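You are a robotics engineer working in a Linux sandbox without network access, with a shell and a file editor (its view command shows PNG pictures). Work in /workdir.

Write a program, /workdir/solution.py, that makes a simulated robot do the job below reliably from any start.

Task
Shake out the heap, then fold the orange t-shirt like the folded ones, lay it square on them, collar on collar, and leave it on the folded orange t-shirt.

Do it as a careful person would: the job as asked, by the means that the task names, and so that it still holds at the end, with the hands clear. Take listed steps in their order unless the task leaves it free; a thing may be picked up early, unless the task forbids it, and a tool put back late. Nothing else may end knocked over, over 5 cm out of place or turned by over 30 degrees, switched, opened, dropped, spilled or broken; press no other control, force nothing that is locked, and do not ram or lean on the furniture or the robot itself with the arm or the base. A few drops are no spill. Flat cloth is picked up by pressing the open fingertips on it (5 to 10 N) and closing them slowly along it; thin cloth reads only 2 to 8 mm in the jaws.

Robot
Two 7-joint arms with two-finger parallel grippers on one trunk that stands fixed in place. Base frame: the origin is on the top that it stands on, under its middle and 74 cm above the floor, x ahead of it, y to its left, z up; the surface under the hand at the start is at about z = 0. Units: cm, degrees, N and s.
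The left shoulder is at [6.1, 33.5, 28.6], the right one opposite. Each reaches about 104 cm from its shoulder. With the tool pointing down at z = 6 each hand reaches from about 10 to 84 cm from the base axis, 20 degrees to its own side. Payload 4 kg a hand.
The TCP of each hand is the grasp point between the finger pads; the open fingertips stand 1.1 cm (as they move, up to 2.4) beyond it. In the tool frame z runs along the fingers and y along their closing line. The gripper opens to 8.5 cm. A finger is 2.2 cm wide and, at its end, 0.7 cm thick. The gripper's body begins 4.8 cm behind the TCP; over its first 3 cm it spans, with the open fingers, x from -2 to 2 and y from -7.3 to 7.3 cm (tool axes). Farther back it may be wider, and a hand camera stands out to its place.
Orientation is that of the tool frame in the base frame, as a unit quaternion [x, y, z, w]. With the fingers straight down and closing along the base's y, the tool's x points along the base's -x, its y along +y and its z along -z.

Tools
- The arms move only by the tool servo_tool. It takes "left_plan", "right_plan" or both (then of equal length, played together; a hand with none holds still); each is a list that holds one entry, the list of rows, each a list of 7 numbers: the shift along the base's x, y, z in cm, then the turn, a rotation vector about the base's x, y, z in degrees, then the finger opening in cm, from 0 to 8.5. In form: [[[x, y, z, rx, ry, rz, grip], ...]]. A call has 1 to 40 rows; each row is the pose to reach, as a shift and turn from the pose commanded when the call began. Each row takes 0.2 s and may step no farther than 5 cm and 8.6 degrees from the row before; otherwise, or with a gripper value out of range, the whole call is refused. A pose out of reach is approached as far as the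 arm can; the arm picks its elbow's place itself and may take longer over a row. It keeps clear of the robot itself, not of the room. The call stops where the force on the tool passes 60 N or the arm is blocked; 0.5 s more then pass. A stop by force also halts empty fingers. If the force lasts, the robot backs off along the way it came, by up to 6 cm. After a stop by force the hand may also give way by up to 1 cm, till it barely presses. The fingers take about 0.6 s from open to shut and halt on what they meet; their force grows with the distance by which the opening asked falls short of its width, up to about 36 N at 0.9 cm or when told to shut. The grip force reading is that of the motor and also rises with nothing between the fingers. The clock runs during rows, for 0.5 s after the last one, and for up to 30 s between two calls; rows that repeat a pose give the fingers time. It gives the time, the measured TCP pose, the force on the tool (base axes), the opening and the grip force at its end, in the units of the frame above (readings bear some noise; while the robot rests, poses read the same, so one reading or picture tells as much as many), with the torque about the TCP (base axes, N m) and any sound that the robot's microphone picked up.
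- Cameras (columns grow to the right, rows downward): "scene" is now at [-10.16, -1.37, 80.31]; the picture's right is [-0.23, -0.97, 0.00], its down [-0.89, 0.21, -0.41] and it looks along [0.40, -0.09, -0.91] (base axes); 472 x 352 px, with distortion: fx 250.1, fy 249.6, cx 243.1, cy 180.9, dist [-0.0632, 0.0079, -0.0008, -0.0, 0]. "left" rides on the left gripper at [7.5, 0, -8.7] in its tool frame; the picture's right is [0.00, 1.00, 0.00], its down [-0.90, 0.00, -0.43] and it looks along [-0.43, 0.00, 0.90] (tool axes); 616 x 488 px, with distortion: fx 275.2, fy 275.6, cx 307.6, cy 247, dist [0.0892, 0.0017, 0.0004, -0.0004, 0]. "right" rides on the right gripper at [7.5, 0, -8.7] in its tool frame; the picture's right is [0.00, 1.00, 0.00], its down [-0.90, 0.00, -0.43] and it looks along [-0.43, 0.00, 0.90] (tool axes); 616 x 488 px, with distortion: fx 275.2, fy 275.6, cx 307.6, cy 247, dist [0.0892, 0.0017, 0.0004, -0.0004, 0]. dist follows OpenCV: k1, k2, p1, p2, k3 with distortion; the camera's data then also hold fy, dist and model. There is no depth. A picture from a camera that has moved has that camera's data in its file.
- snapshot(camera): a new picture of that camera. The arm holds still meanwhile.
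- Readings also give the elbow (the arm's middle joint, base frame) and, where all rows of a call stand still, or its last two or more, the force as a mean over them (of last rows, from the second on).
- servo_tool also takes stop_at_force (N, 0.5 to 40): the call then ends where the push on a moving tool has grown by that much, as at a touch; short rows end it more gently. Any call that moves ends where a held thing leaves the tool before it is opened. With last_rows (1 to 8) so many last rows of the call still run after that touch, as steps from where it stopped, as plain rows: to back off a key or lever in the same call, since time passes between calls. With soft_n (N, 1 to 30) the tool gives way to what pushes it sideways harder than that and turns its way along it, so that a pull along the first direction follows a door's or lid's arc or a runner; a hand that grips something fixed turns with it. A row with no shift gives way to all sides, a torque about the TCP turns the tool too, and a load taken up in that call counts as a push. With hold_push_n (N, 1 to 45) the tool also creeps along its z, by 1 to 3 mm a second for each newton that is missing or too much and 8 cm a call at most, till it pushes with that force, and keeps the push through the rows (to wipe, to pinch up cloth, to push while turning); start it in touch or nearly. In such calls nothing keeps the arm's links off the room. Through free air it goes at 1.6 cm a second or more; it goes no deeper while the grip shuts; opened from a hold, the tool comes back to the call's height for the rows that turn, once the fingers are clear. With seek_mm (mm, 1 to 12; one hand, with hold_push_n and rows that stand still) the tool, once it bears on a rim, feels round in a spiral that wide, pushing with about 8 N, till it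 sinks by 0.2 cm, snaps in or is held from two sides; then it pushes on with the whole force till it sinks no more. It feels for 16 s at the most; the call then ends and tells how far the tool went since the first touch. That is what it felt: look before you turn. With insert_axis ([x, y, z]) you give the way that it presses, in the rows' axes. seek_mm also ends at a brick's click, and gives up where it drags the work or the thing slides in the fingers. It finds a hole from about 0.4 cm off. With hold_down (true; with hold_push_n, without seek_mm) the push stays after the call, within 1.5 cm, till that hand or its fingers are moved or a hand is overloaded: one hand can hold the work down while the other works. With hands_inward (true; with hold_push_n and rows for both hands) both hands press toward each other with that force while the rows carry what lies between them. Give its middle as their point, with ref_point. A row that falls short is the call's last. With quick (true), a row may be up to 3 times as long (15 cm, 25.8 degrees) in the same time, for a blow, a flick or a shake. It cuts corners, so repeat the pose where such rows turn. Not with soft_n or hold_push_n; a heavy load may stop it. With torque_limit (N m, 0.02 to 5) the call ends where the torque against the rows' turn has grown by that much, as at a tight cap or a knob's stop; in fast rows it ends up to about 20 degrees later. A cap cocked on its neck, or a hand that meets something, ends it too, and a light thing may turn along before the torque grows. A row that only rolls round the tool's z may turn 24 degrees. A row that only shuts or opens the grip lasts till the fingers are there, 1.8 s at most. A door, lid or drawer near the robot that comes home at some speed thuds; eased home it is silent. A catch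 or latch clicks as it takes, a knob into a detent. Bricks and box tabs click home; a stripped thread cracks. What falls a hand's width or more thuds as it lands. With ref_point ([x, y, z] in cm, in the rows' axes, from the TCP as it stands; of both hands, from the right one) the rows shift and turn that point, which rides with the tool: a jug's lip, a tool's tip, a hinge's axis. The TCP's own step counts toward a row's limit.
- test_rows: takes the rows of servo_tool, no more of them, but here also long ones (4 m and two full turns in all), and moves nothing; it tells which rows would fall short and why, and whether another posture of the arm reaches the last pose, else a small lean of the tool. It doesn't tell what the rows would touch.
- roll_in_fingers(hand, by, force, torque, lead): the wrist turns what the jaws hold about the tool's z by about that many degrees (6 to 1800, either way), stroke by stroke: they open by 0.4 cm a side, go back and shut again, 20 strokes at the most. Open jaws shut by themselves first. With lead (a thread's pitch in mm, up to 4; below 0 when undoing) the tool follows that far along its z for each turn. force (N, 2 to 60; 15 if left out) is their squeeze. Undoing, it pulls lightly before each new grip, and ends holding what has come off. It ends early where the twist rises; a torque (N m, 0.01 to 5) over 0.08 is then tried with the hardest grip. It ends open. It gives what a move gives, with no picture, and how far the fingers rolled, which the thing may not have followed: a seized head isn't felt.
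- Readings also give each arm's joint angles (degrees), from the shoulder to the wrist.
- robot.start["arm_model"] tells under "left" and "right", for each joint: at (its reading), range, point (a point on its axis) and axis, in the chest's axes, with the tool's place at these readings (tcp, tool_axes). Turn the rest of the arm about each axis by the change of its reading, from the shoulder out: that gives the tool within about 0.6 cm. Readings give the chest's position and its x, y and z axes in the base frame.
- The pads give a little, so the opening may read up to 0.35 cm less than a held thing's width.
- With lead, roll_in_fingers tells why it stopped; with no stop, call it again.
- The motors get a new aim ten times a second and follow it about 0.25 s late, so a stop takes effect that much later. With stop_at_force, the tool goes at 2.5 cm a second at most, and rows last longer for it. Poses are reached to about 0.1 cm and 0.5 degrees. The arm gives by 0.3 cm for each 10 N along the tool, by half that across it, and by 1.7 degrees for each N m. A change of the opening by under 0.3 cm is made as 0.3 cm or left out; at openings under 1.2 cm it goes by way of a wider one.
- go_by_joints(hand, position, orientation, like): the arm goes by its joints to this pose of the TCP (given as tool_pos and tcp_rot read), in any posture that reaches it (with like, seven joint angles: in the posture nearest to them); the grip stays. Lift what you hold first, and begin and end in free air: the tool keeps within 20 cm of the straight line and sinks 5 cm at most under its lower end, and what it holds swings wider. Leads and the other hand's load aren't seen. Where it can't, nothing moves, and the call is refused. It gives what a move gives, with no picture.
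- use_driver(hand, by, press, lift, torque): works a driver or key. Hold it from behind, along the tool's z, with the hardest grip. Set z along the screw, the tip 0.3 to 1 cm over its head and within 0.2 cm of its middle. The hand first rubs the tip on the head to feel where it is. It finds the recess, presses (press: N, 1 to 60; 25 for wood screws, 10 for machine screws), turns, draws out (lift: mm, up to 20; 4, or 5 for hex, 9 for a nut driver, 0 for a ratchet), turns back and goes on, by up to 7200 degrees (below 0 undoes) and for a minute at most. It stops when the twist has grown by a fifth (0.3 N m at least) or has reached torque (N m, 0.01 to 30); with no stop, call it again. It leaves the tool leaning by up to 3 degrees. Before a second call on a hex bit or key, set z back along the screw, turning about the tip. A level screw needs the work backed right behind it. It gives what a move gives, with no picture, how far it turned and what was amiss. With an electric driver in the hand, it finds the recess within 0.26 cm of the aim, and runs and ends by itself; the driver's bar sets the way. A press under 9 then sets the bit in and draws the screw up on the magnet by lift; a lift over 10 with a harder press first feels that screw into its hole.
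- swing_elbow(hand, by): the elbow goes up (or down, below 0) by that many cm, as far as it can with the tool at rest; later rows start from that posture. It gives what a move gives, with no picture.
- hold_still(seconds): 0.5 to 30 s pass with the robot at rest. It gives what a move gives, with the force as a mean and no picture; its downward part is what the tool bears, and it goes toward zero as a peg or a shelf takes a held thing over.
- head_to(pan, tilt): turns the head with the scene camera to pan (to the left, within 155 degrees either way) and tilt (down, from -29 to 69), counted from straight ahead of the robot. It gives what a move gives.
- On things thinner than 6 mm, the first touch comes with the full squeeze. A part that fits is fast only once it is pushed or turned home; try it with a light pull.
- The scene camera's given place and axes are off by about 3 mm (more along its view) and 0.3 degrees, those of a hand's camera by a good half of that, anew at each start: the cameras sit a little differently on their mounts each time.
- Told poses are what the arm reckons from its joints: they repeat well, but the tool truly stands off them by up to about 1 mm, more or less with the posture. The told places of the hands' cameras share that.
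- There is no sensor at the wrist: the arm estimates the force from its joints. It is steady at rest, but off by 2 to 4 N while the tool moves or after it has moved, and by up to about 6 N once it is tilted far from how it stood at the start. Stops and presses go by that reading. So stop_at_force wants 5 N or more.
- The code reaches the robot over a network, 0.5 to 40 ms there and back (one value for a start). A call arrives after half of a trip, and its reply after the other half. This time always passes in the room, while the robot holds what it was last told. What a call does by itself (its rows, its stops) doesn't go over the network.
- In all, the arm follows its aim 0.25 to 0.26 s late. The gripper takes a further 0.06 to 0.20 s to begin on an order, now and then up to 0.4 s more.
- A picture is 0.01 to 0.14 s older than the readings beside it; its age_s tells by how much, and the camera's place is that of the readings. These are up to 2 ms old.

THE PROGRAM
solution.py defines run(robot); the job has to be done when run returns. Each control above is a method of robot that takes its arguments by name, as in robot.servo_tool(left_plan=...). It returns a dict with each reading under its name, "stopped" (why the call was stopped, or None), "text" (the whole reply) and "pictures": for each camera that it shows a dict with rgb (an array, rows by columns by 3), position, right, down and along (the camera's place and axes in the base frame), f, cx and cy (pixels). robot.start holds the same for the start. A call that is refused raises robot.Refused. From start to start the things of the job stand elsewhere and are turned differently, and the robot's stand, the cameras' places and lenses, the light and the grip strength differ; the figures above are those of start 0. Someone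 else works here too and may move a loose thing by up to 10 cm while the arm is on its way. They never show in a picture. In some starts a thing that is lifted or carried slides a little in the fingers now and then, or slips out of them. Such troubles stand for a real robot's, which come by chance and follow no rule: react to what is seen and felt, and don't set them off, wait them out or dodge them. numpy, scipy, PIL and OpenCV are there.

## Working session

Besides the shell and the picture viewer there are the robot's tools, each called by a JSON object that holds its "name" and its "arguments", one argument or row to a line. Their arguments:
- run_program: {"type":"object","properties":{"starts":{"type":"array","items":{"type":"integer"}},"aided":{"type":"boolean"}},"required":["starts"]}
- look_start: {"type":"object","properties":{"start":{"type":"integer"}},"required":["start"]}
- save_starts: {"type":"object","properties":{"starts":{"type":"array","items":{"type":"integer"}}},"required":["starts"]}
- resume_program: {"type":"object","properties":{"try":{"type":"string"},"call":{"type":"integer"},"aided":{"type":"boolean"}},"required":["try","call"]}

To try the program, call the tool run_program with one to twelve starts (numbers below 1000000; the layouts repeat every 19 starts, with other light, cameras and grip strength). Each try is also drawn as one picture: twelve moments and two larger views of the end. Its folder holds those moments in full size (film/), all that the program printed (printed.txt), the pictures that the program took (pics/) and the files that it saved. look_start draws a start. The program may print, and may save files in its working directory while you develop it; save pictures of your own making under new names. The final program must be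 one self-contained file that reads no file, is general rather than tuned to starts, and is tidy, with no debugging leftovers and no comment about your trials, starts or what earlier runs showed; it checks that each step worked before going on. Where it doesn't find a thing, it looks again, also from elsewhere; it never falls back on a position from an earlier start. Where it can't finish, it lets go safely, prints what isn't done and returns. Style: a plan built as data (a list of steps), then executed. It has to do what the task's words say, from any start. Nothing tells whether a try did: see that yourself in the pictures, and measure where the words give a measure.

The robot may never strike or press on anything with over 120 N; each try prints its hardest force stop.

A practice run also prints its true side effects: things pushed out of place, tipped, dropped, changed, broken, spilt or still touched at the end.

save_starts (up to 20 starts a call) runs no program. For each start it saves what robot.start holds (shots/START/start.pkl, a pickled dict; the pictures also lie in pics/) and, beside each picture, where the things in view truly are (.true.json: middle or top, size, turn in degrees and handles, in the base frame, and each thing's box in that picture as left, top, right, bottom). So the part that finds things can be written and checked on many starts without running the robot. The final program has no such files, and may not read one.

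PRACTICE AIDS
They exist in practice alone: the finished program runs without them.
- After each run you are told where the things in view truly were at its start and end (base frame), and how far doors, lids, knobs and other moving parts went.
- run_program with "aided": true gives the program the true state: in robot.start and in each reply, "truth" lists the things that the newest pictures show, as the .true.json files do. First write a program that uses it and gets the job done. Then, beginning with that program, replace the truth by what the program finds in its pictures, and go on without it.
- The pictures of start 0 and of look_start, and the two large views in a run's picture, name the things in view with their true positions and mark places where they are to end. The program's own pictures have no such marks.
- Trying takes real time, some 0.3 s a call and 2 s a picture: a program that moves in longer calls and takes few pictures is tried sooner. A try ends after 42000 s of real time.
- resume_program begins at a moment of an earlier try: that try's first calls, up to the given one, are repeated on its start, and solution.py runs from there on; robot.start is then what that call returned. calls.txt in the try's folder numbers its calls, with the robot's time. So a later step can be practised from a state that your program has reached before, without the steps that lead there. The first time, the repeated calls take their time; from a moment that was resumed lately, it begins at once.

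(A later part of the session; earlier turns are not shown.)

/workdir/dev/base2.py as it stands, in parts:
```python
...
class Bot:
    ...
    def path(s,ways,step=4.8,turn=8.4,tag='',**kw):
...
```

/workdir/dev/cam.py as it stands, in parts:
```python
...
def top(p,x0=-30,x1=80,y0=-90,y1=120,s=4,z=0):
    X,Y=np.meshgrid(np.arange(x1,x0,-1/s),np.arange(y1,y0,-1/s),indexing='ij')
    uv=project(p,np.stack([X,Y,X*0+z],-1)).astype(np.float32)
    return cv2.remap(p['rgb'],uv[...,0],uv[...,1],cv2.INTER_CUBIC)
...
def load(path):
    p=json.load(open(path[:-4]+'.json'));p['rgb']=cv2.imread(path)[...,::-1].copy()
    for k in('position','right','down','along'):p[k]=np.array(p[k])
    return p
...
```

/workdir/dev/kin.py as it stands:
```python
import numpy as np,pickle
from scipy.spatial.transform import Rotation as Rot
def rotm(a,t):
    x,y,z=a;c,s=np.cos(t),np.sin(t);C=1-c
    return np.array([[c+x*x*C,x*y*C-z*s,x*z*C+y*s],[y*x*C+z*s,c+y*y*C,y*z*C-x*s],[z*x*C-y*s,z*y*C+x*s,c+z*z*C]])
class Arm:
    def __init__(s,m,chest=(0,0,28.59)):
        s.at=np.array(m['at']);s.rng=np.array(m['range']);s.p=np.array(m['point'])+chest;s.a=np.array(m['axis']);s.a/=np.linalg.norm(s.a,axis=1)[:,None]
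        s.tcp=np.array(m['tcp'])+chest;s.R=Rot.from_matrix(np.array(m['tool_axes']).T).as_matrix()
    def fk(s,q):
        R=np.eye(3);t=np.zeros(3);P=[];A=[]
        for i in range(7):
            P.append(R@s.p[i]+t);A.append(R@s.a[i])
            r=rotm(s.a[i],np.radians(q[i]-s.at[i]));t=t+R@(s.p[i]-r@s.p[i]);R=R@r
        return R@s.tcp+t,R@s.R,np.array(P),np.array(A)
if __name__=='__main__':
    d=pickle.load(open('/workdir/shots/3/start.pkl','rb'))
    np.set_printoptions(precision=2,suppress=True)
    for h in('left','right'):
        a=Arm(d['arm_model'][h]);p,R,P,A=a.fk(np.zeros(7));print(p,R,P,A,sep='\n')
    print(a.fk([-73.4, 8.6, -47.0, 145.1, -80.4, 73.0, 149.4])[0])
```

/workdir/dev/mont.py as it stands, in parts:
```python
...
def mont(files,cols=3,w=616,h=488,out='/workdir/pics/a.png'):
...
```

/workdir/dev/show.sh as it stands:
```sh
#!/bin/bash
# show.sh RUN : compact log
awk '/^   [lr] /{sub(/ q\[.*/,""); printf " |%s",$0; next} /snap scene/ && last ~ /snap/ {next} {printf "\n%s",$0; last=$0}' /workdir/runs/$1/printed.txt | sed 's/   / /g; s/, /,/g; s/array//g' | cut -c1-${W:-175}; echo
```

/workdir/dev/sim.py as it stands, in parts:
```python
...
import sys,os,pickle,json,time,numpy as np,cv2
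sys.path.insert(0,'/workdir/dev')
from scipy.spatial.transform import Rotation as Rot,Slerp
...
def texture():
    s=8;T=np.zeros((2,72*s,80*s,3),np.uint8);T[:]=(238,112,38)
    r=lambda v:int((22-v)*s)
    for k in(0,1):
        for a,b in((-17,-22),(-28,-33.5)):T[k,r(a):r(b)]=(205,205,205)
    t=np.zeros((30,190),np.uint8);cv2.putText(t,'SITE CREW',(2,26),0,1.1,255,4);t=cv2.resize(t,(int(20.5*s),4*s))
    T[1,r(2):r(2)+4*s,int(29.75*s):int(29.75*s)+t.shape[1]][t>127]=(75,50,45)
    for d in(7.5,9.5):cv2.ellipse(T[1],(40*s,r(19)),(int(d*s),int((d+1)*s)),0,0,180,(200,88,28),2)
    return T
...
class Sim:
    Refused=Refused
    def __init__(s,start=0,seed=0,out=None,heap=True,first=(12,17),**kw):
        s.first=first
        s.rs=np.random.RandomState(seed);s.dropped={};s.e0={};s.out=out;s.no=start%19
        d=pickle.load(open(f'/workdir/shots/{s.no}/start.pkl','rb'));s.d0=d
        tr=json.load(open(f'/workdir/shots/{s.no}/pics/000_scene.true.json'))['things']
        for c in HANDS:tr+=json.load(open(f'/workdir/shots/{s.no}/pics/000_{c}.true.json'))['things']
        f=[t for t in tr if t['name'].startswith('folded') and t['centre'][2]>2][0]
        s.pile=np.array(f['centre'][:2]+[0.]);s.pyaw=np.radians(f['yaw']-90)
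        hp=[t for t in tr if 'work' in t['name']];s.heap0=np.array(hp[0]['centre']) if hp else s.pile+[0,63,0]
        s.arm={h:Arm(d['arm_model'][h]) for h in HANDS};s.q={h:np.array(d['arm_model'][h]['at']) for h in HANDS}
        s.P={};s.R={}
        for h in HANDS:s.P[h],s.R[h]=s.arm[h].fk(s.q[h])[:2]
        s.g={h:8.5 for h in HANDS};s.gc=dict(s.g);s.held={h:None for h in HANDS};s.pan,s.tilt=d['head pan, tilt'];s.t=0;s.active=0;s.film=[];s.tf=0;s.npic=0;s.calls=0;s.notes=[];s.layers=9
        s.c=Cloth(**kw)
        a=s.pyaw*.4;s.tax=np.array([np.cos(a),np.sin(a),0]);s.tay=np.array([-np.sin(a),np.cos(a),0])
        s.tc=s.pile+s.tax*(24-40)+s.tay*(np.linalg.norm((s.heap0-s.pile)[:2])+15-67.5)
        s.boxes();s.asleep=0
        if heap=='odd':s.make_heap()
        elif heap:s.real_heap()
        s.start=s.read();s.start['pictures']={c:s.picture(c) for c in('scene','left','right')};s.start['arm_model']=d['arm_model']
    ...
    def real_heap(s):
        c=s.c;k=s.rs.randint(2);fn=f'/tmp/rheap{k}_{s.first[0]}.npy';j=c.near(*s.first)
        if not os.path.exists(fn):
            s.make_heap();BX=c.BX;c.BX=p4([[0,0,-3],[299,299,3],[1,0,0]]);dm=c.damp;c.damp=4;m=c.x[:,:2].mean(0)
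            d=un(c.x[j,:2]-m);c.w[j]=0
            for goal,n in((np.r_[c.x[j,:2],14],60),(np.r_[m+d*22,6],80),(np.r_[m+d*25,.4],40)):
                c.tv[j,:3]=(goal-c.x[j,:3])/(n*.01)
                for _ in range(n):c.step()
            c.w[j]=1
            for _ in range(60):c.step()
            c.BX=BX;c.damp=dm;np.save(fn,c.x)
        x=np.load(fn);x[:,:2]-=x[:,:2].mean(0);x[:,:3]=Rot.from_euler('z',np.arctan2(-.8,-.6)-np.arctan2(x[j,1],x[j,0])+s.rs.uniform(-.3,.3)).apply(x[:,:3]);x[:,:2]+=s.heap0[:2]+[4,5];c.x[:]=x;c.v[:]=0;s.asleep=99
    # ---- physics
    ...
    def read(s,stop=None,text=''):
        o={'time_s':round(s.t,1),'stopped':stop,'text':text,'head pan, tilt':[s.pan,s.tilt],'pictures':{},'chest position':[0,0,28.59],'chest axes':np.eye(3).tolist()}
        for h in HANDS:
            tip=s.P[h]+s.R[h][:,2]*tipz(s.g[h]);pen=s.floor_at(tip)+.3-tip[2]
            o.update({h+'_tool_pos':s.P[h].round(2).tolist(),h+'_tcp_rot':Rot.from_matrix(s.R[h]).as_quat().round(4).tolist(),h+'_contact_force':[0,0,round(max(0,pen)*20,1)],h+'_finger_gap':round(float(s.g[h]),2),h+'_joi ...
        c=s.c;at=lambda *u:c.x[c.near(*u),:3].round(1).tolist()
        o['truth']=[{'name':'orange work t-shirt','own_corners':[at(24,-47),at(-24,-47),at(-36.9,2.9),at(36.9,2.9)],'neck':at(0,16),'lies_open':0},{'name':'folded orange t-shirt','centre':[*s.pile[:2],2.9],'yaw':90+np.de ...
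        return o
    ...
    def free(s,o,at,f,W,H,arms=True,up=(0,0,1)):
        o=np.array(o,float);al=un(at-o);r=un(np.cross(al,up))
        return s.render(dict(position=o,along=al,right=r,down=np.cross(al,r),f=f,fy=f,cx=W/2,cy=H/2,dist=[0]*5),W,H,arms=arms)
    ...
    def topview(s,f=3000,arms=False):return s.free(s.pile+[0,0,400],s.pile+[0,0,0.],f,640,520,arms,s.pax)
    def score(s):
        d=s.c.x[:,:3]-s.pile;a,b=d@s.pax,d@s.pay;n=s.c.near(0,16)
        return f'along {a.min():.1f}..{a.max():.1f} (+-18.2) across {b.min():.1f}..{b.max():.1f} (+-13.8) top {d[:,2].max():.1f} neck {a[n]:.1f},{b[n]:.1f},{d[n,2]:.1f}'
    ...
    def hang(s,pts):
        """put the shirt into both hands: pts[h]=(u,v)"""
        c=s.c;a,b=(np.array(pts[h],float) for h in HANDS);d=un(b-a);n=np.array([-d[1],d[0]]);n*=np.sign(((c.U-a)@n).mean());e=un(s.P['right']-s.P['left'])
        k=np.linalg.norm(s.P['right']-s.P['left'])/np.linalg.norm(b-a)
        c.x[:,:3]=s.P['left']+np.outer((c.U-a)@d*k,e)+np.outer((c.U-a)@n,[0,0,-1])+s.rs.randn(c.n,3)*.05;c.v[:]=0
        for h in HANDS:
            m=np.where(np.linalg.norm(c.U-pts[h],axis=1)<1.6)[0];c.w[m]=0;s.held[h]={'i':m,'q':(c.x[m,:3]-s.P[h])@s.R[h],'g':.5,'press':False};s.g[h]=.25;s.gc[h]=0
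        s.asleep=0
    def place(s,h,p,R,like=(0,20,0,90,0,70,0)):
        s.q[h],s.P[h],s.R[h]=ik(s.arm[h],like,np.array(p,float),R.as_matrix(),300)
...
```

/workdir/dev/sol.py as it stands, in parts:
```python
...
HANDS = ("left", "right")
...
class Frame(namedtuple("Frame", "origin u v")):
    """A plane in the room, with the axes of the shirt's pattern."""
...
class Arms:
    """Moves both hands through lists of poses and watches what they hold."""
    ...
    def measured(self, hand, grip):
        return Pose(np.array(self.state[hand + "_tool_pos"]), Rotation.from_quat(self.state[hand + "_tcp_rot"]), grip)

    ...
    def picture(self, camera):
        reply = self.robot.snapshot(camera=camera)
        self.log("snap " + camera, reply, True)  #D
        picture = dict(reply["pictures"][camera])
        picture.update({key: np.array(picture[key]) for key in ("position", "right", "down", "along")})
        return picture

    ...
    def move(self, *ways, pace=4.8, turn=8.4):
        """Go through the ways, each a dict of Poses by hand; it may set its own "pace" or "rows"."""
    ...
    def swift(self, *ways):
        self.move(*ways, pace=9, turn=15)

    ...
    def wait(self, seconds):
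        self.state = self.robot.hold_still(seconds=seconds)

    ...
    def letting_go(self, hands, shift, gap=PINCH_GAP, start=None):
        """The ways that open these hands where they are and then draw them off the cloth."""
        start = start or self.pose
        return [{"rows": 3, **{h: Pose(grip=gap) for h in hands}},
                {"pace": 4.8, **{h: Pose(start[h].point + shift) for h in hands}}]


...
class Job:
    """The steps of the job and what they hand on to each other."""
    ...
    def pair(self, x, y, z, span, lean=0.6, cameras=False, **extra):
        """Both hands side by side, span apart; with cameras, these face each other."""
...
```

View /workdir/pics/a.png

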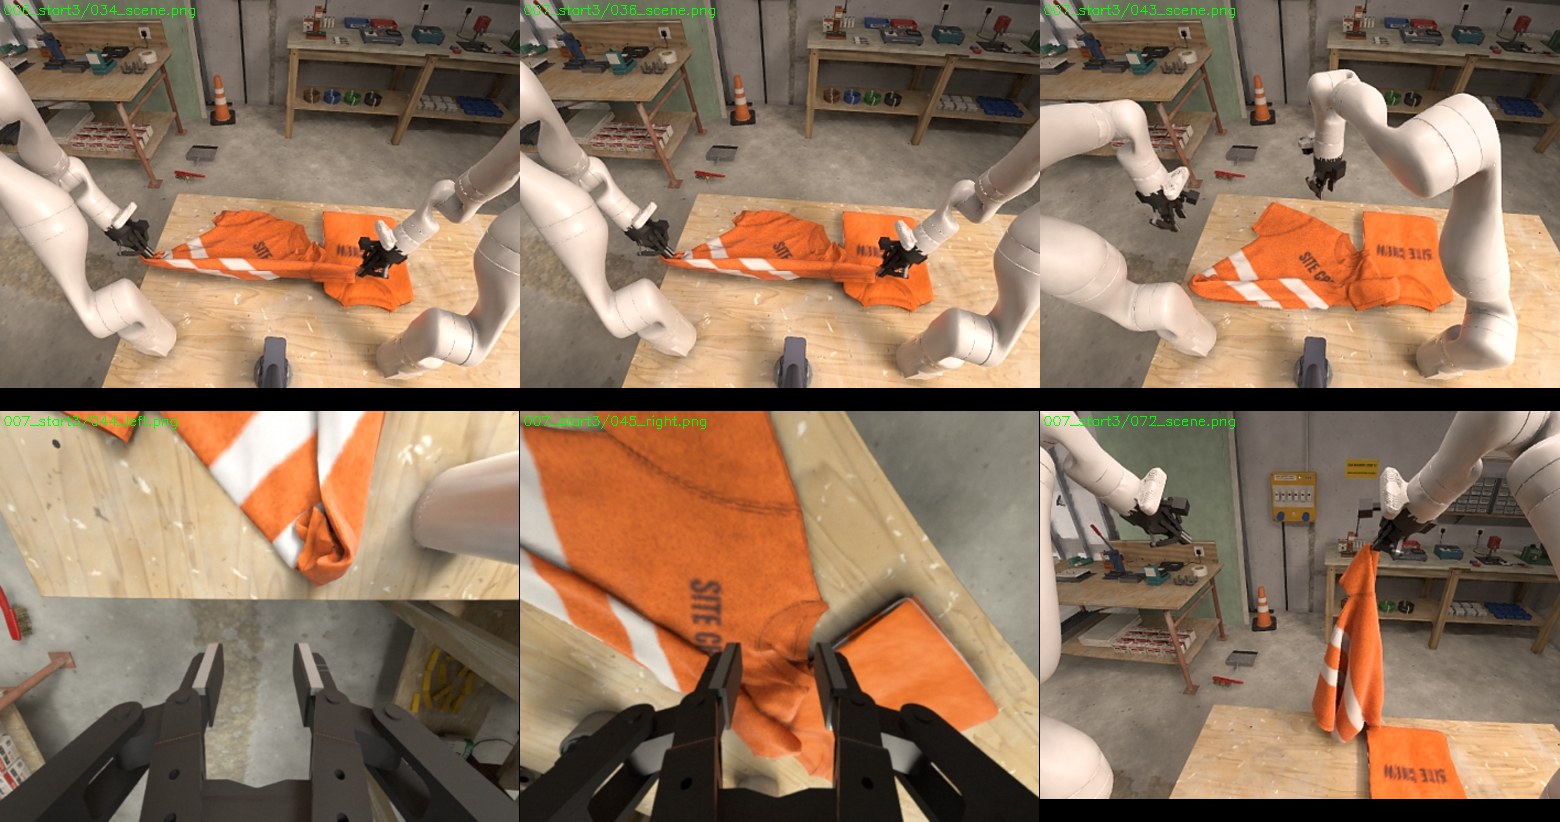

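```bash
cd /workdir; cut -c1-200 runs/005_start3/printed.txt | head -40; sed -n 1,150p dev/cloth.py | head -70
```

```text
wall 1798680904.424184
[60s sim 34.0] path stop=None 
   left [50.06, 15.02, 85.0] F[2.1, -0.8, -0.9] gap 0.4 q[-54.4, -24.4, -34.7, 73.6, -59.9, 44.4, 33.3] 
   right [35.84, -15.53, 35.95] F[-0.4, -1.4, -3.3] gap 8.52 q[-73.4, 8.6, -47.0, 145.1, -80.4, 73.0, 149.4]
   truth [[55.8, 14.5, 87.0], [53.3, 17.6, 48.7], [42.7, 16.7, 16.9], [53.7, 19.0, 33.5]] neck [49.6, 11.0, 24.3] open 0.07
   truth [[55.8, 14.5, 87.0], [53.3, 17.6, 48.7], [42.7, 16.7, 16.9], [53.8, 19.0, 33.5]] neck [49.6, 11.0, 24.3] open 0.07
[107s sim 35.4] path stop=None 
   left [50.05, 15.01, 85.01] F[2.1, -0.8, -0.8] gap 0.4 q[-54.4, -24.4, -34.7, 73.5, -59.9, 44.4, 33.3] 
   right [35.93, -15.29, 35.86] F[-0.3, -1.9, -3.5] gap 8.52 q[-82.8, 11.7, -59.7, 145.1, -81.1, 68.1, 149.1]
   truth [[55.8, 14.4, 87.1], [53.4, 17.4, 48.7], [42.9, 16.6, 16.9], [53.8, 18.6, 33.5]] neck [49.5, 10.7, 24.3] open 0.07
   truth [[55.8, 14.4, 87.1], [53.4, 17.4, 48.7], [42.9, 16.6, 16.9], [53.8, 18.6, 33.5]] neck [49.5, 10.7, 24.3] open 0.07
59.44061658495814
[389s sim 45.0] path stop=None 
   left [48.0, 39.97, 54.95] F[1.3, 0.0, -0.6] gap 0.4 q[-39.7, -1.3, 6.1, 87.9, -54.7, 85.1, 60.3] 
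   right [47.96, -19.43, 55.06] F[-0.7, -1.1, -1.2] gap 0.0 q[-140.4, 15.6, -147.4, 96.7, -22.7, 49.5, 16.9]
   truth [[53.4, 38.3, 52.9], [49.5, 42.3, 19.2], [35.4, 31.9, 0.1], [49.3, 42.5, 4.0]] neck [44.8, 28.4, 0.2] open 0.09
   truth [[53.4, 38.3, 52.9], [49.5, 42.3, 19.2], [35.4, 31.9, 0.1], [49.3, 42.5, 4.0]] neck [44.8, 28.4, 0.2] open 0.09
[419s sim 46.4] head stop=None 
   left [48.0, 39.97, 54.97] F[1.2, 0.1, -0.7] gap 0.4 q[-39.7, -1.3, 6.1, 87.9, -54.7, 85.1, 60.3] 
   right [47.96, -19.43, 55.06] F[-0.6, -1.0, -1.3] gap 0.0 q[-140.4, 15.6, -147.4, 96.7, -22.7, 49.4, 16.9]
   truth [[53.4, 38.3, 52.9], [50.0, 42.3, 19.3], [35.4, 31.9, 0.1], [49.2, 42.5, 4.0]] neck [44.8, 28.4, 0.2] open 0.1
   truth [[53.4, 38.3, 52.9], [50.0, 42.3, 19.3], [35.4, 31.9, 0.1], [49.2, 42.5, 4.0]] neck [44.8, 28.4, 0.2] open 0.09
[521s sim 49.5] path stop=None 
   left [28.01, 42.01, 12.02] F[1.5, 0.5, 0.7] gap 0.4 q[-24.8, 20.2, 4.5, 126.5, -7.7, 49.1, 34.5] 
   right [28.04, -17.45, 11.93] F[0.0, -0.5, -1.1] gap 0.0 q[-137.7, -21.0, -145.0, 129.7, -33.6, 48.0, 16.7]
   truth [[29.0, 41.3, 6.0], [28.3, 48.8, -18.6], [35.4, 31.9, 0.1], [49.5, 41.0, 0.1]] neck [44.9, 28.6, 0.2] open 0.16
   truth [[29.0, 41.3, 6.0], [29.5, 48.4, -18.6], [35.4, 31.9, 0.1], [49.5, 41.0, 0.1]] neck [44.9, 28.6, 0.2] open 0.16
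wall 1798681427.2395463
import numpy as np,cv2
from scipy.spatial import Delaunay
from jit import jit
HALF=[(0,16.3),(4,17),(8,19),(9.6,17.4),(21.7,12.5),(36.9,2.9),(30.1,-10.1),(25,-9.3),(24,-17),(24,-47),(0,-47)]
def outline():return np.array(HALF[:-1]+[(-u,v) for u,v in HALF[-2:0:-1]],float)
def mesh(h=1.6):
    P=outline();B=[]
    for a,b in zip(P,np.roll(P,-1,0)):
        n=max(1,round(np.linalg.norm(b-a)/h));B+=[a+(b-a)*i/n for i in range(n)]
    rs=np.random.RandomState(0);c=P.astype(np.float32)
    G=[(u+(j%2)*h/2+rs.uniform(-.12,.12)*h,v+rs.uniform(-.12,.12)*h) for j,v in enumerate(np.arange(-47,20,h*.866)) for u in np.arange(-40,40,h)]
    U=np.array(B+[g for g in G if cv2.pointPolygonTest(c,g,True)>.6*h])
    T=Delaunay(U).simplices
    def ar(t):a,b=U[t[1]]-U[t[0]],U[t[2]]-U[t[0]];return(a[0]*b[1]-a[1]*b[0])/2
    T=np.array([t if ar(t)>0 else t[::-1] for t in T if abs(ar(t))>.1 and cv2.pointPolygonTest(c,tuple(U[t].mean(0)),True)>0.05],np.int64)
    E={}
    for t in T:
        for k in range(3):E.setdefault(tuple(sorted((t[k],t[(k+1)%3]))),[]).append((t[k],t[(k+1)%3],t[(k+2)%3]))
    Ed=np.array(list(E),np.int64);Ed=Ed[rs.permutation(len(Ed))]
    Bd=np.array([(v[0][2],v[1][2],v[0][0],v[0][1]) for v in E.values() if len(v)==2],np.int64)
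    kb=np.array([np.sum((U[b[2]]-U[b[3]])**2)/(abs(ar(b[[0,2,3]]))+abs(ar(b[[1,2,3]]))) for b in Bd])
    return U,T,Ed,np.linalg.norm(U[Ed[:,0]]-U[Ed[:,1]],axis=1),Bd,kb,sum(ar(t) for t in T)/len(U)
@jit
def broad(x:'V',v:'V',U:'V',n:'i',T:'I',nt:'i',head:'I',nxt:'I',P:'I',S:'F',mx:'i',th:'f',dt:'f'):
    cs=2.0
    for i in range(8192):head[i]=-1
    for i in range(n):
        p=x[i]/cs
        h=(floor(p.x)*7349+floor(p.y)*1931+floor(p.z)*83)&8191
        nxt[i]=head[h];head[h]=i
    m=0
    for t in range(nt):
        ia=T[3*t];a=x[ia];b=x[T[3*t+1]];c=x[T[3*t+2]];va=v[ia]
        mg=th+.5
        lo=(min(a,b,c)-mg)/cs;hi=(max(a,b,c)+mg)/cs
        e1=b-a;e2=c-a;N=cross(e1,e2);A=dot(N,N)+1e-9;Nn=N/sqrt(A);g1=cross(e2,N)/A;g2=cross(N,e1)/A
        uc=(U[ia]+U[T[3*t+1]]+U[T[3*t+2]])/3
        for ix in range(floor(lo.x),floor(hi.x)+1):
            for iy in range(floor(lo.y),floor(hi.y)+1):
                for iz in range(floor(lo.z),floor(hi.z)+1):
                    i=head[(ix*7349+iy*1931+iz*83)&8191]
                    while i>=0:
                        d=x[i]-a;s=dot(d,Nn)
                        if abs(s)<mg+.5:
                            du=U[i]-uc
                            if dot(du,du)>5.0:
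                                rv=v[i]-va;r=sqrt(dot(rv,rv))*dt+.15
                                if abs(s)<th+r:
                                    w1=dot(d,g1);w2=dot(d,g2);r=r*.7+.1
                                    if w1>-r and w2>-r and w1+w2<1+r and m<mx:
                                        P[2*m]=i;P[2*m+1]=t;S[m]=1.0
                                        if s<0:S[m]=-1.0
                                        m+=1
                        i=nxt[i]
    return m
@jit
def bend(x:'V',v:'V',F:'V',n:'i',B:'I',kb:'F',nb:'i',k:'f',cd:'f'):
    for i in range(n):F[i]=0.0
    for j in range(nb):
        i1=B[4*j];i2=B[4*j+1];i3=B[4*j+2];i4=B[4*j+3]
        x1=x[i1];x2=x[i2];x3=x[i3];x4=x[i4];E=x4-x3
        N1=cross(x1-x3,x1-x4);N2=cross(x2-x4,x2-x3);a1=dot(N1,N1)+.05;a2=dot(N2,N2)+.05;e=sqrt(dot(E,E))+1e-6
        cs=dot(N1,N2);sn=dot(cross(N1,N2),E)/e;r=sqrt(cs*cs+sn*sn)+1e-9
        t=sn/(r+cs+1e-9);t=t/(1+sqrt(1+t*t));t=t/(1+sqrt(1+t*t));th=8*(t-t*t*t/3)
        N1=N1/a1;N2=N2/a2;u1=N1*e;u2=N2*e
        u3=(N1*dot(x1-x4,E)+N2*dot(x2-x4,E))/e;u4=-u1-u2-u3
        f=kb[j]*(k*th-cd*(dot(u1,v[i1])+dot(u2,v[i2])+dot(u3,v[i3])+dot(u4,v[i4])))
        F[i1]+=u1*f;F[i2]+=u2*f;F[i3]+=u3*f;F[i4]+=u4*f
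@jit
def sub(x:'V',v:'V',xo:'V',F:'V',w:'F',tv:'V',n:'i',E:'I',L:'F',ne:'i',T:'I',P:'I',S:'F',m:'i',th:'f',mu:'f',mut:'f',dt:'f',damp:'f',BX:'V',nbx:'i',CP:'V',ncp:'i',steps:'i'):
```

```bash
cd /workdir; python3 - <<'E'
import re
s=open('dev/sim.py').read()
s=s.replace("""    for k in(0,1):
        for a,b in((-17,-22)""","""    for k in(1,):
        for a,b in((-17,-22)""")
s=s.replace("'lies_open':0}","'lies_open':s.cover()}")
s=s.replace("    def score(s):","""    def cover(s):
        c=s.c
        def area(X):
            im=np.zeros((400,400),np.uint8);P=np.round((X-X.mean(0)+100)*2*16).astype(np.int32)
            for t in P[c.T]:cv2.fillConvexPoly(im,t,1,8,4)
            return im.sum()
        if not hasattr(s,'a0'):s.a0=area(c.U)
        return round(area(c.x[:,:2])/s.a0,2)
    def score(s):""")
s=s.replace("first=(12,17)","first=(35,2)").replace("np.arctan2(-.8,-.6)","np.arctan2(.5,-.85)").replace("s.heap0[:2]+[4,5]","s.heap0[:2]+[6,-3]")
open('dev/sim.py','w').write(s)
E
cat > dev/c1.py <<'E'
import sys;sys.path.insert(0,'/workdir/dev')
from sim import *
import sol,mont
sol.Arms.log=lambda *a:None
ims=[]
for L,R in eval(sys.argv[1]):
    s=Sim(8,0,heap=False);j=sol.Job(s);j.pile=sol.Frame(s.pile+[0,0,3.7],s.pay,-s.pax);span=np.linalg.norm(np.subtract(L,R))-2
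    w=j.pair(*sol.SHOW,span,1.2)
    for h in HANDS:s.place(h,w[h].point,w[h].rot)
    s.hang({'left':L,'right':R});a=j.arms;a.state=s.read();a.pose={h:a.measured(h,0) for h in HANDS};s.wait(1.5);v=s.picture('scene')['rgb']
    y=s.pile[1]+42;d=47+(L[1]+R[1])/2
    a.move(j.pair(76,y,d+10,span,1.2),j.pair(68,y,d-6,span,1.0),j.pair(26,y,5,span,0.2),pace=5.5,turn=10)
    a.swift(*a.letting_go(HANDS,sol.UP*12,6));print(L,R,s.cover(),s.notes)
    ims+=[s.free([45,y,300],np.array([45,y,0.]),1300,400,400,False,[1,0,0])[...,::-1]]
mont.mont(ims,len(ims),400,400,sys.argv[2])
E
(python3 dev/c1.py "[((35,2),(-35,2)),((35,2),(-20,11)),((35,2),(-26,7))]" /tmp/a1.png &  python3 dev/c1.py "[((20,11),(-20,11)),((16,13),(-16,13)),((25,8),(-25,8))]" /tmp/a2.png; wait); python3 -c "
import cv2,numpy as np
cv2.imwrite('pics/a.png',np.vstack([cv2.imread('/tmp/a1.png'),cv2.imread('/tmp/a2.png')]))"
```

```text
(35, 2) (-35, 2) 0.62 []
(35, 2) (-20, 11) 0.67 []
(35, 2) (-26, 7) 0.71 []
(20, 11) (-20, 11) 0.61 []
(16, 13) (-16, 13) 0.53 []
(25, 8) (-25, 8) 0.63 []
```

View /workdir/pics/a.png

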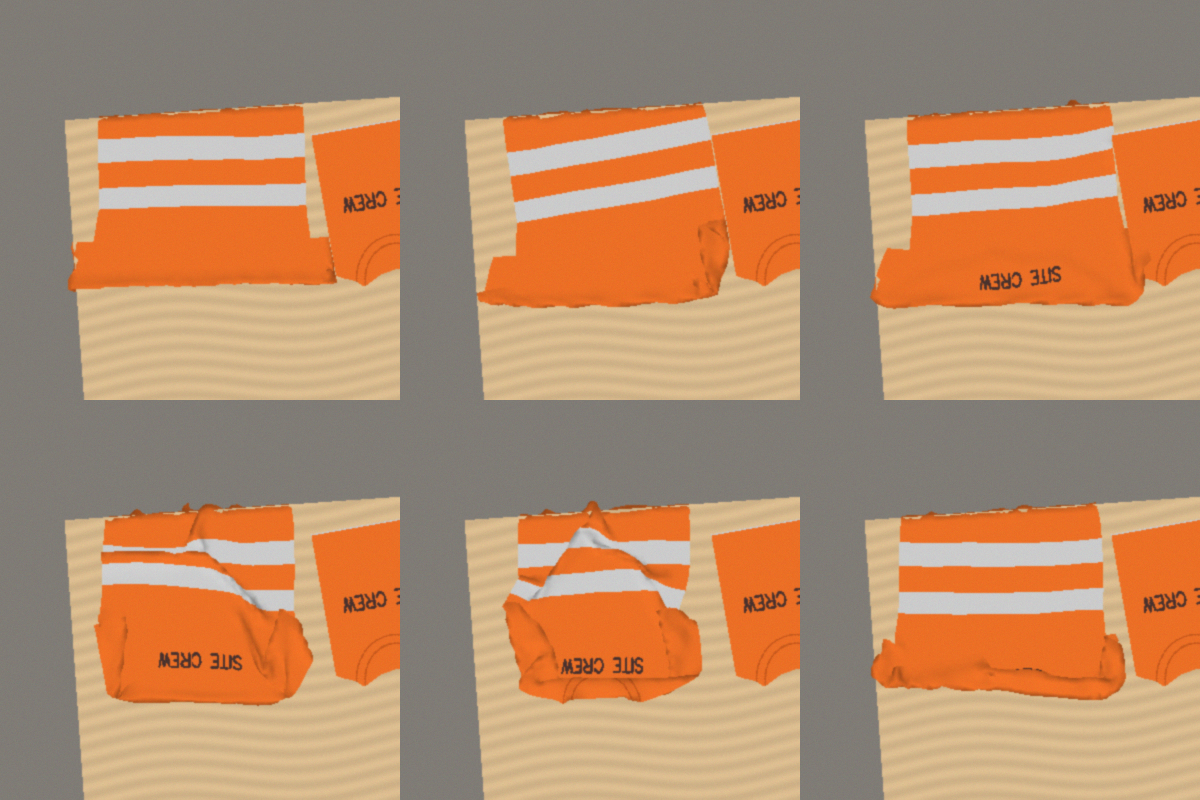

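```bash
cd /workdir
ls runs/004_start*/pics/*.png runs/008_start*/pics/*.png | tr '\n' ' '; cut -c1-200 runs/004_start3/printed.txt | head -30; python3 - <<'E'
import sys;sys.path.insert(0,'dev')
import cam,mont,json,numpy as np,cv2
ims=[]
for f,k in(('runs/009_start8/pics/017_left.png',8),('runs/009_start8/pics/020_left.png',8),('runs/009_start4/pics/017_left.png',4)):
    tr=[]
    for c in('scene','left','right'):tr+=json.load(open(f'shots/{k}/pics/000_{c}.true.json'))['things']
    w=[t for t in tr if 'work' in t['name']][0];c=w['centre'];p=cam.load(f)
    im=cam.top(p,c[0]-22,c[0]+18,c[1]-20,c[1]+20,13,0.8)[...,::-1].copy()
    for q in w['own_corners']+[w['neck']]:cv2.circle(im,(int((c[1]+20-q[1])*13),int((c[0]+18-q[0])*13)),4,(255,0,0),-1)
    ims.append(im)
mont.mont(ims,3,520,520)
E
```

```text
runs/004_start0/pics/000_left.png runs/004_start0/pics/000_right.png runs/004_start0/pics/000_scene.png runs/004_start0/pics/005_left.png runs/004_start0/pics/007_left.png runs/004_start0/pics/010_left.png runs/004_start0/pics/013_right.png runs/004_start0/pics/015_scene.png runs/004_start0/pics/016_right.png runs/004_start3/pics/000_left.png runs/004_start3/pics/000_right.png runs/004_start3/pics/000_scene.png runs/004_start3/pics/005_left.png runs/004_start3/pics/007_left.png runs/004_start3/pics/010_left.png runs/004_start3/pics/013_right.png runs/004_start3/pics/015_scene.png runs/004_start3/pics/016_right.png runs/004_start5/pics/000_left.png runs/004_start5/pics/000_right.png runs/004_start5/pics/000_scene.png runs/004_start5/pics/005_left.png runs/004_start5/pics/007_left.png runs/004_start5/pics/010_left.png runs/004_start5/pics/013_right.png runs/004_start5/pics/015_scene.png runs/004_start5/pics/016_right.png runs/004_start8/pics/000_left.png runs/004_start8/pics/000_right.png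 runs/004_start8/pics/000_scene.png runs/004_start8/pics/005_left.png runs/004_start8/pics/007_left.png runs/004_start8/pics/010_left.png runs/004_start8/pics/013_right.png runs/004_start8/pics/015_scene.png runs/004_start8/pics/016_right.png runs/008_start4/pics/000_left.png runs/008_start4/pics/000_right.png runs/008_start4/pics/000_scene.png runs/008_start4/pics/007_scene.png runs/008_start8/pics/000_left.png runs/008_start8/pics/000_right.png runs/008_start8/pics/000_scene.png runs/008_start8/pics/007_scene.png wall 1798679034.7698004
hem [29.9 38.7  0.4] 264.53090502988806
[33s sim 8.0] joints stop=None 
   left [41.23, 20.32, 27.74] F[0.0, 0.2, 0.0] gap 8.52 q[-14.1, 15.5, -42.9, 98.7, 11.3, 70.2, 148.6] 
   right [45.02, -30.04, 34.99] F[0.3, -0.5, -0.2] gap 8.52 q[3.0, 11.1, -1.3, 86.1, 0.1, 83.0, -4.4]
   truth [[29.9, 38.7, 0.4], [30.7, 27.9, 0.2], [17.8, 39.6, 1.2], [36.1, 34.9, 0.1]] neck [23.8, 19.0, 0.4] open 0.12
[83s sim 19.5] joints stop=None 
   left [29.86, 38.76, 22.02] F[0.9, 0.7, 0.6] gap 8.52 q[-45.8, -1.5, -30.7, 125.4, -0.9, 55.8, -69.1] 
   right [45.02, -30.03, 34.99] F[0.2, -0.5, -0.3] gap 8.52 q[3.0, 11.1, -1.3, 86.1, 0.1, 83.0, -4.4]
   truth [[29.9, 38.7, 0.4], [30.7, 27.9, 0.2], [17.8, 39.6, 1.2], [36.1, 34.9, 0.1]] neck [23.8, 19.0, 0.4] open 0.12
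   truth [[29.9, 38.7, 0.4], [30.7, 27.9, 0.2], [17.8, 39.6, 1.2], [36.1, 34.9, 0.1]] neck [23.8, 19.0, 0.4] open 0.12
[136s sim 21.2] path stop=None 
   left [29.82, 37.62, 3.48] F[0.3, 0.5, 1.8] gap 6.04 q[-18.5, 29.0, -9.1, 143.6, 28.8, 8.8, -102.6] 
   right [45.02, -30.04, 35.0] F[0.2, -0.5, -0.3] gap 8.52 q[3.0, 11.1, -1.3, 86.2, 0.1, 83.0, -4.4]
   truth [[29.8, 38.7, 0.5], [30.7, 27.9, 0.2], [17.8, 39.6, 1.2], [36.1, 34.9, 0.1]] neck [23.8, 19.0, 0.4] open 0.12
   truth [[29.8, 38.7, 0.5], [30.7, 27.9, 0.2], [17.8, 39.6, 1.2], [36.1, 34.9, 0.1]] neck [23.8, 19.0, 0.4] open 0.12
[223s sim 22.5] path stop=stopped in row 1 (left hand): the force on the tool changed by as much as was asked; the commanded pose now lies on the row's line, as far along as the tool got 
   left [29.84, 37.58, 2.95] F[-0.2, 0.4, 3.6] gap 6.04 q[-16.7, 30.0, -6.9, 144.0, 29.2, 6.8, -102.9] 
   right [45.02, -30.03, 34.99] F[0.1, -0.4, -0.2] gap 8.52 q[3.0, 11.1, -1.3, 86.1, 0.1, 83.0, -4.4]
   truth [[29.8, 38.7, 0.4], [30.7, 27.9, 0.2], [17.8, 39.5, 1.2], [36.1, 34.9, 0.1]] neck [23.8, 19.0, 0.4] open 0.12
[324s sim 23.8] path stop=None 
   left [29.77, 37.68, 3.82] F[0.4, 0.1, 0.1] gap 0.8 q[-19.1, 28.3, -9.9, 143.4, 28.2, 9.8, -101.8] 
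   right [45.03, -30.03, 34.99] F[0.1, -0.5, -0.2] gap 8.52 q[3.0, 11.1, -1.3, 86.1, 0.1, 83.0, -4.4]
   truth [[29.4, 39.5, 0.1], [30.7, 27.9, 0.2], [17.6, 39.4, 1.3], [36.3, 35.0, 0.1]] neck [23.8, 19.0, 0.4] open 0.12
   truth [[29.4, 39.5, 0.1], [30.6, 27.9, 0.2], [17.6, 39.4, 1.3], [36.3, 35.0, 0.1]] neck [23.8, 19.0, 0.4] open 0.12
[760s sim 30.2] path stop=None 
   left [50.02, 15.04, 85.07] F[1.9, -1.2, -1.0] gap 0.4 q[-54.4, -24.4, -34.7, 73.4, -59.8, 44.5, 33.2] 
   right [34.98, -40.0, 50.01] F[-0.5, -0.4, -4.1] gap 8.52 q[-78.4, 21.6, -23.5, 98.6, -56.6, 117.3, 127.4]
   truth [[55.8, 14.4, 87.2], [54.6, 16.6, 48.9], [43.7, 16.2, 17.0], [55.0, 17.1, 33.6]] neck [50.5, 9.8, 24.5] open 0.06
   truth [[55.8, 14.4, 87.2], [54.7, 16.5, 48.9], [43.8, 16.0, 17.0], [55.0, 17.0, 33.6]] neck [50.5, 9.5, 24.6] open 0.07
```

View /workdir/pics/a.png

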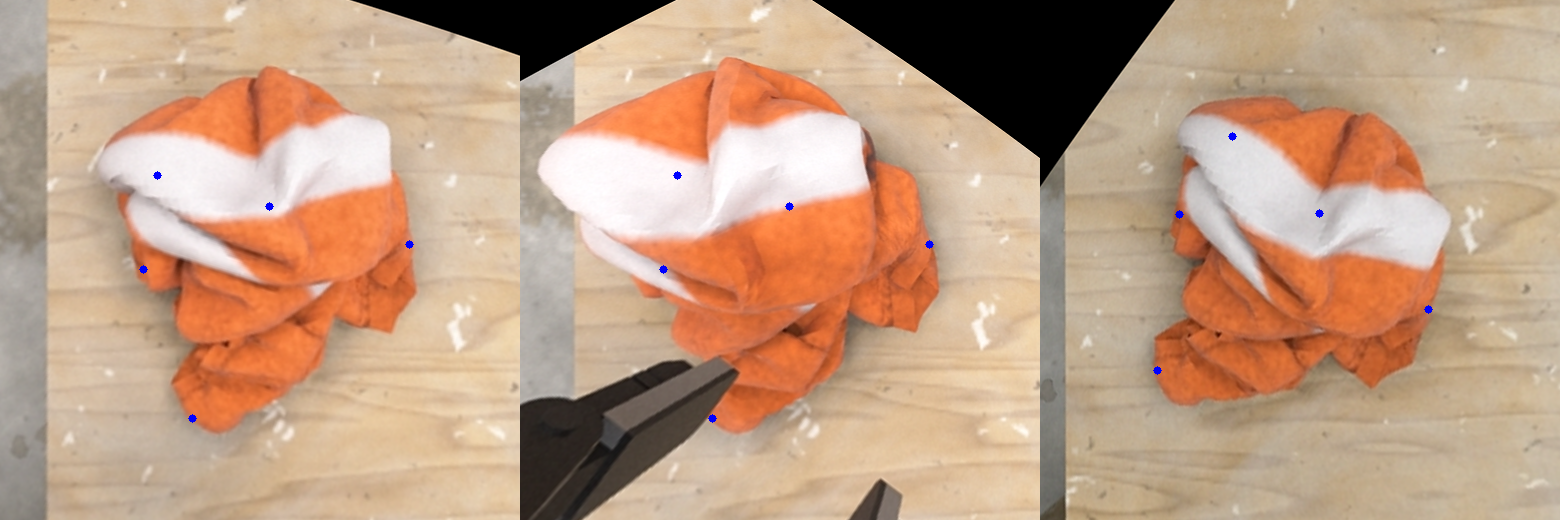

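```bash
cd /workdir; W=260 dev/show.sh 010_start4 | tail -42; python3 - <<'E'
import sys;sys.path.insert(0,'dev')
import cam,mont,json,numpy as np,cv2,glob
print(sorted(glob.glob('runs/010_start4/pics/*.png')))
E
```

```text
== find the pile
[19s sim 7.6] joints | l [38.5,45.9,45.1] F[1.0,-1.1,-2.1] gap 8.53 | r [37.1,6.3,28.7] F[-0.1,0.2,0.1] gap 8.53
[38s sim 14.8] joints | l [38.5,45.9,45.1] F[0.9,-0.8,-2.2] gap 8.53 | r [38.6,-45.9,45.1] F[1.4,-2.4,1.3] gap 8.53
[44s sim ] snap scene  T [[30.5,75.7,0.4],[30.6,64.9,0.2],[18.5,77.4,1.2],[36.5,71.6,0.1]] [23.2,56.5,0.4] 0.12
pile [42.53,8.92,3.7] -4.3 0.94
[52s sim 18.9] 6 rows | l [38.5,45.9,45.1] F[0.9,-0.7,-2.3] gap 8.53 | r [37.8,4.5,48.2] F[-1.6,0.5,2.0] gap 8.53
[53s sim ] snap right  T [[30.5,75.7,0.4],[30.6,64.9,0.2],[18.5,77.4,1.2],[36.5,71.6,0.1]] [23.2,56.5,0.4] 0.12
pile [43.08,9.4,3.7] -3.6 0.93
== take the shirt by its edge
[58s sim ] snap left  T [[30.5,75.7,0.4],[30.6,64.9,0.2],[18.5,77.4,1.2],[36.5,71.6,0.1]] [23.2,56.5,0.4] 0.12
[59s sim ] snap right  T [[30.5,75.7,0.4],[30.6,64.9,0.2],[18.5,77.4,1.2],[36.5,71.6,0.1]] [23.2,56.5,0.4] 0.12
[68s sim 22.9] 6 rows | l [22.0,58.7,38.1] F[1.5,-1.3,0.6] gap 8.53 | r [42.1,-41.9,42.0] F[-1.1,-1.2,2.2] gap 8.53
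[69s sim ] snap left  T [[30.5,75.7,0.4],[30.6,64.9,0.2],[18.5,77.4,1.2],[36.5,71.6,0.1]] [23.2,56.5,0.4] 0.12
edge [20.18,59.02,0.0] [18.93,61.02,0.0] [18.93,61.27,0.0]
[73s sim 24.4] 3 rows | l [18.9,61.0,23.9] F[1.5,-1.6,1.7] gap 4.51 | r [42.0,-41.9,42.0] F[-1.5,-1.5,2.8] gap 8.53
[75s sim ] snap left  T [[30.5,75.7,0.4],[30.6,64.9,0.2],[18.5,77.4,1.2],[36.5,71.6,0.1]] [23.2,56.5,0.4] 0.12
edge [20.18,59.02,0.0] [18.93,61.27,0.0] [18.93,61.27,0.0]
[114s sim 26.2] 5 rows | l [19.1,61.2,2.5] F[1.7,-3.1,14.9] gap 4.72 | r [42.0,-41.9,42.0] F[-1.9,-0.8,2.8] gap 8.53
push {'left': 13.200000000000001}
[171s sim 27.3] 3 rows | l [19.1,61.2,2.9] F[2.3,-3.3,11.4] gap 0.17 | r [42.0,-41.9,42.0] F[-2.0,-0.9,2.8] gap 8.53
== take it by both hem corners
[322s sim 30.7] 20 rows stopped in row 15 (left hand): the held thing left the tool; the commanded pose is now the measured | l [42.1,36.6,56.0] F[-0.1,-0.1,-1.3] gap 0.0 | r [59.0,9.0,37.2] F[0.0,-2.5,2.2] gap 8.53
not done: take it by both hem corners the shirt slipped out of the fingers

['runs/010_start4/pics/000_left.png', 'runs/010_start4/pics/000_right.png', 'runs/010_start4/pics/000_scene.png', 'runs/010_start4/pics/006_scene.png', 'runs/010_start4/pics/009_right.png', 'runs/010_start4/pics/011_left.png', 'runs/010_start4/pics/012_right.png', 'runs/010_start4/pics/013_scene.png', 'runs/010_start4/pics/016_left.png', 'runs/010_start4/pics/019_left.png']
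```

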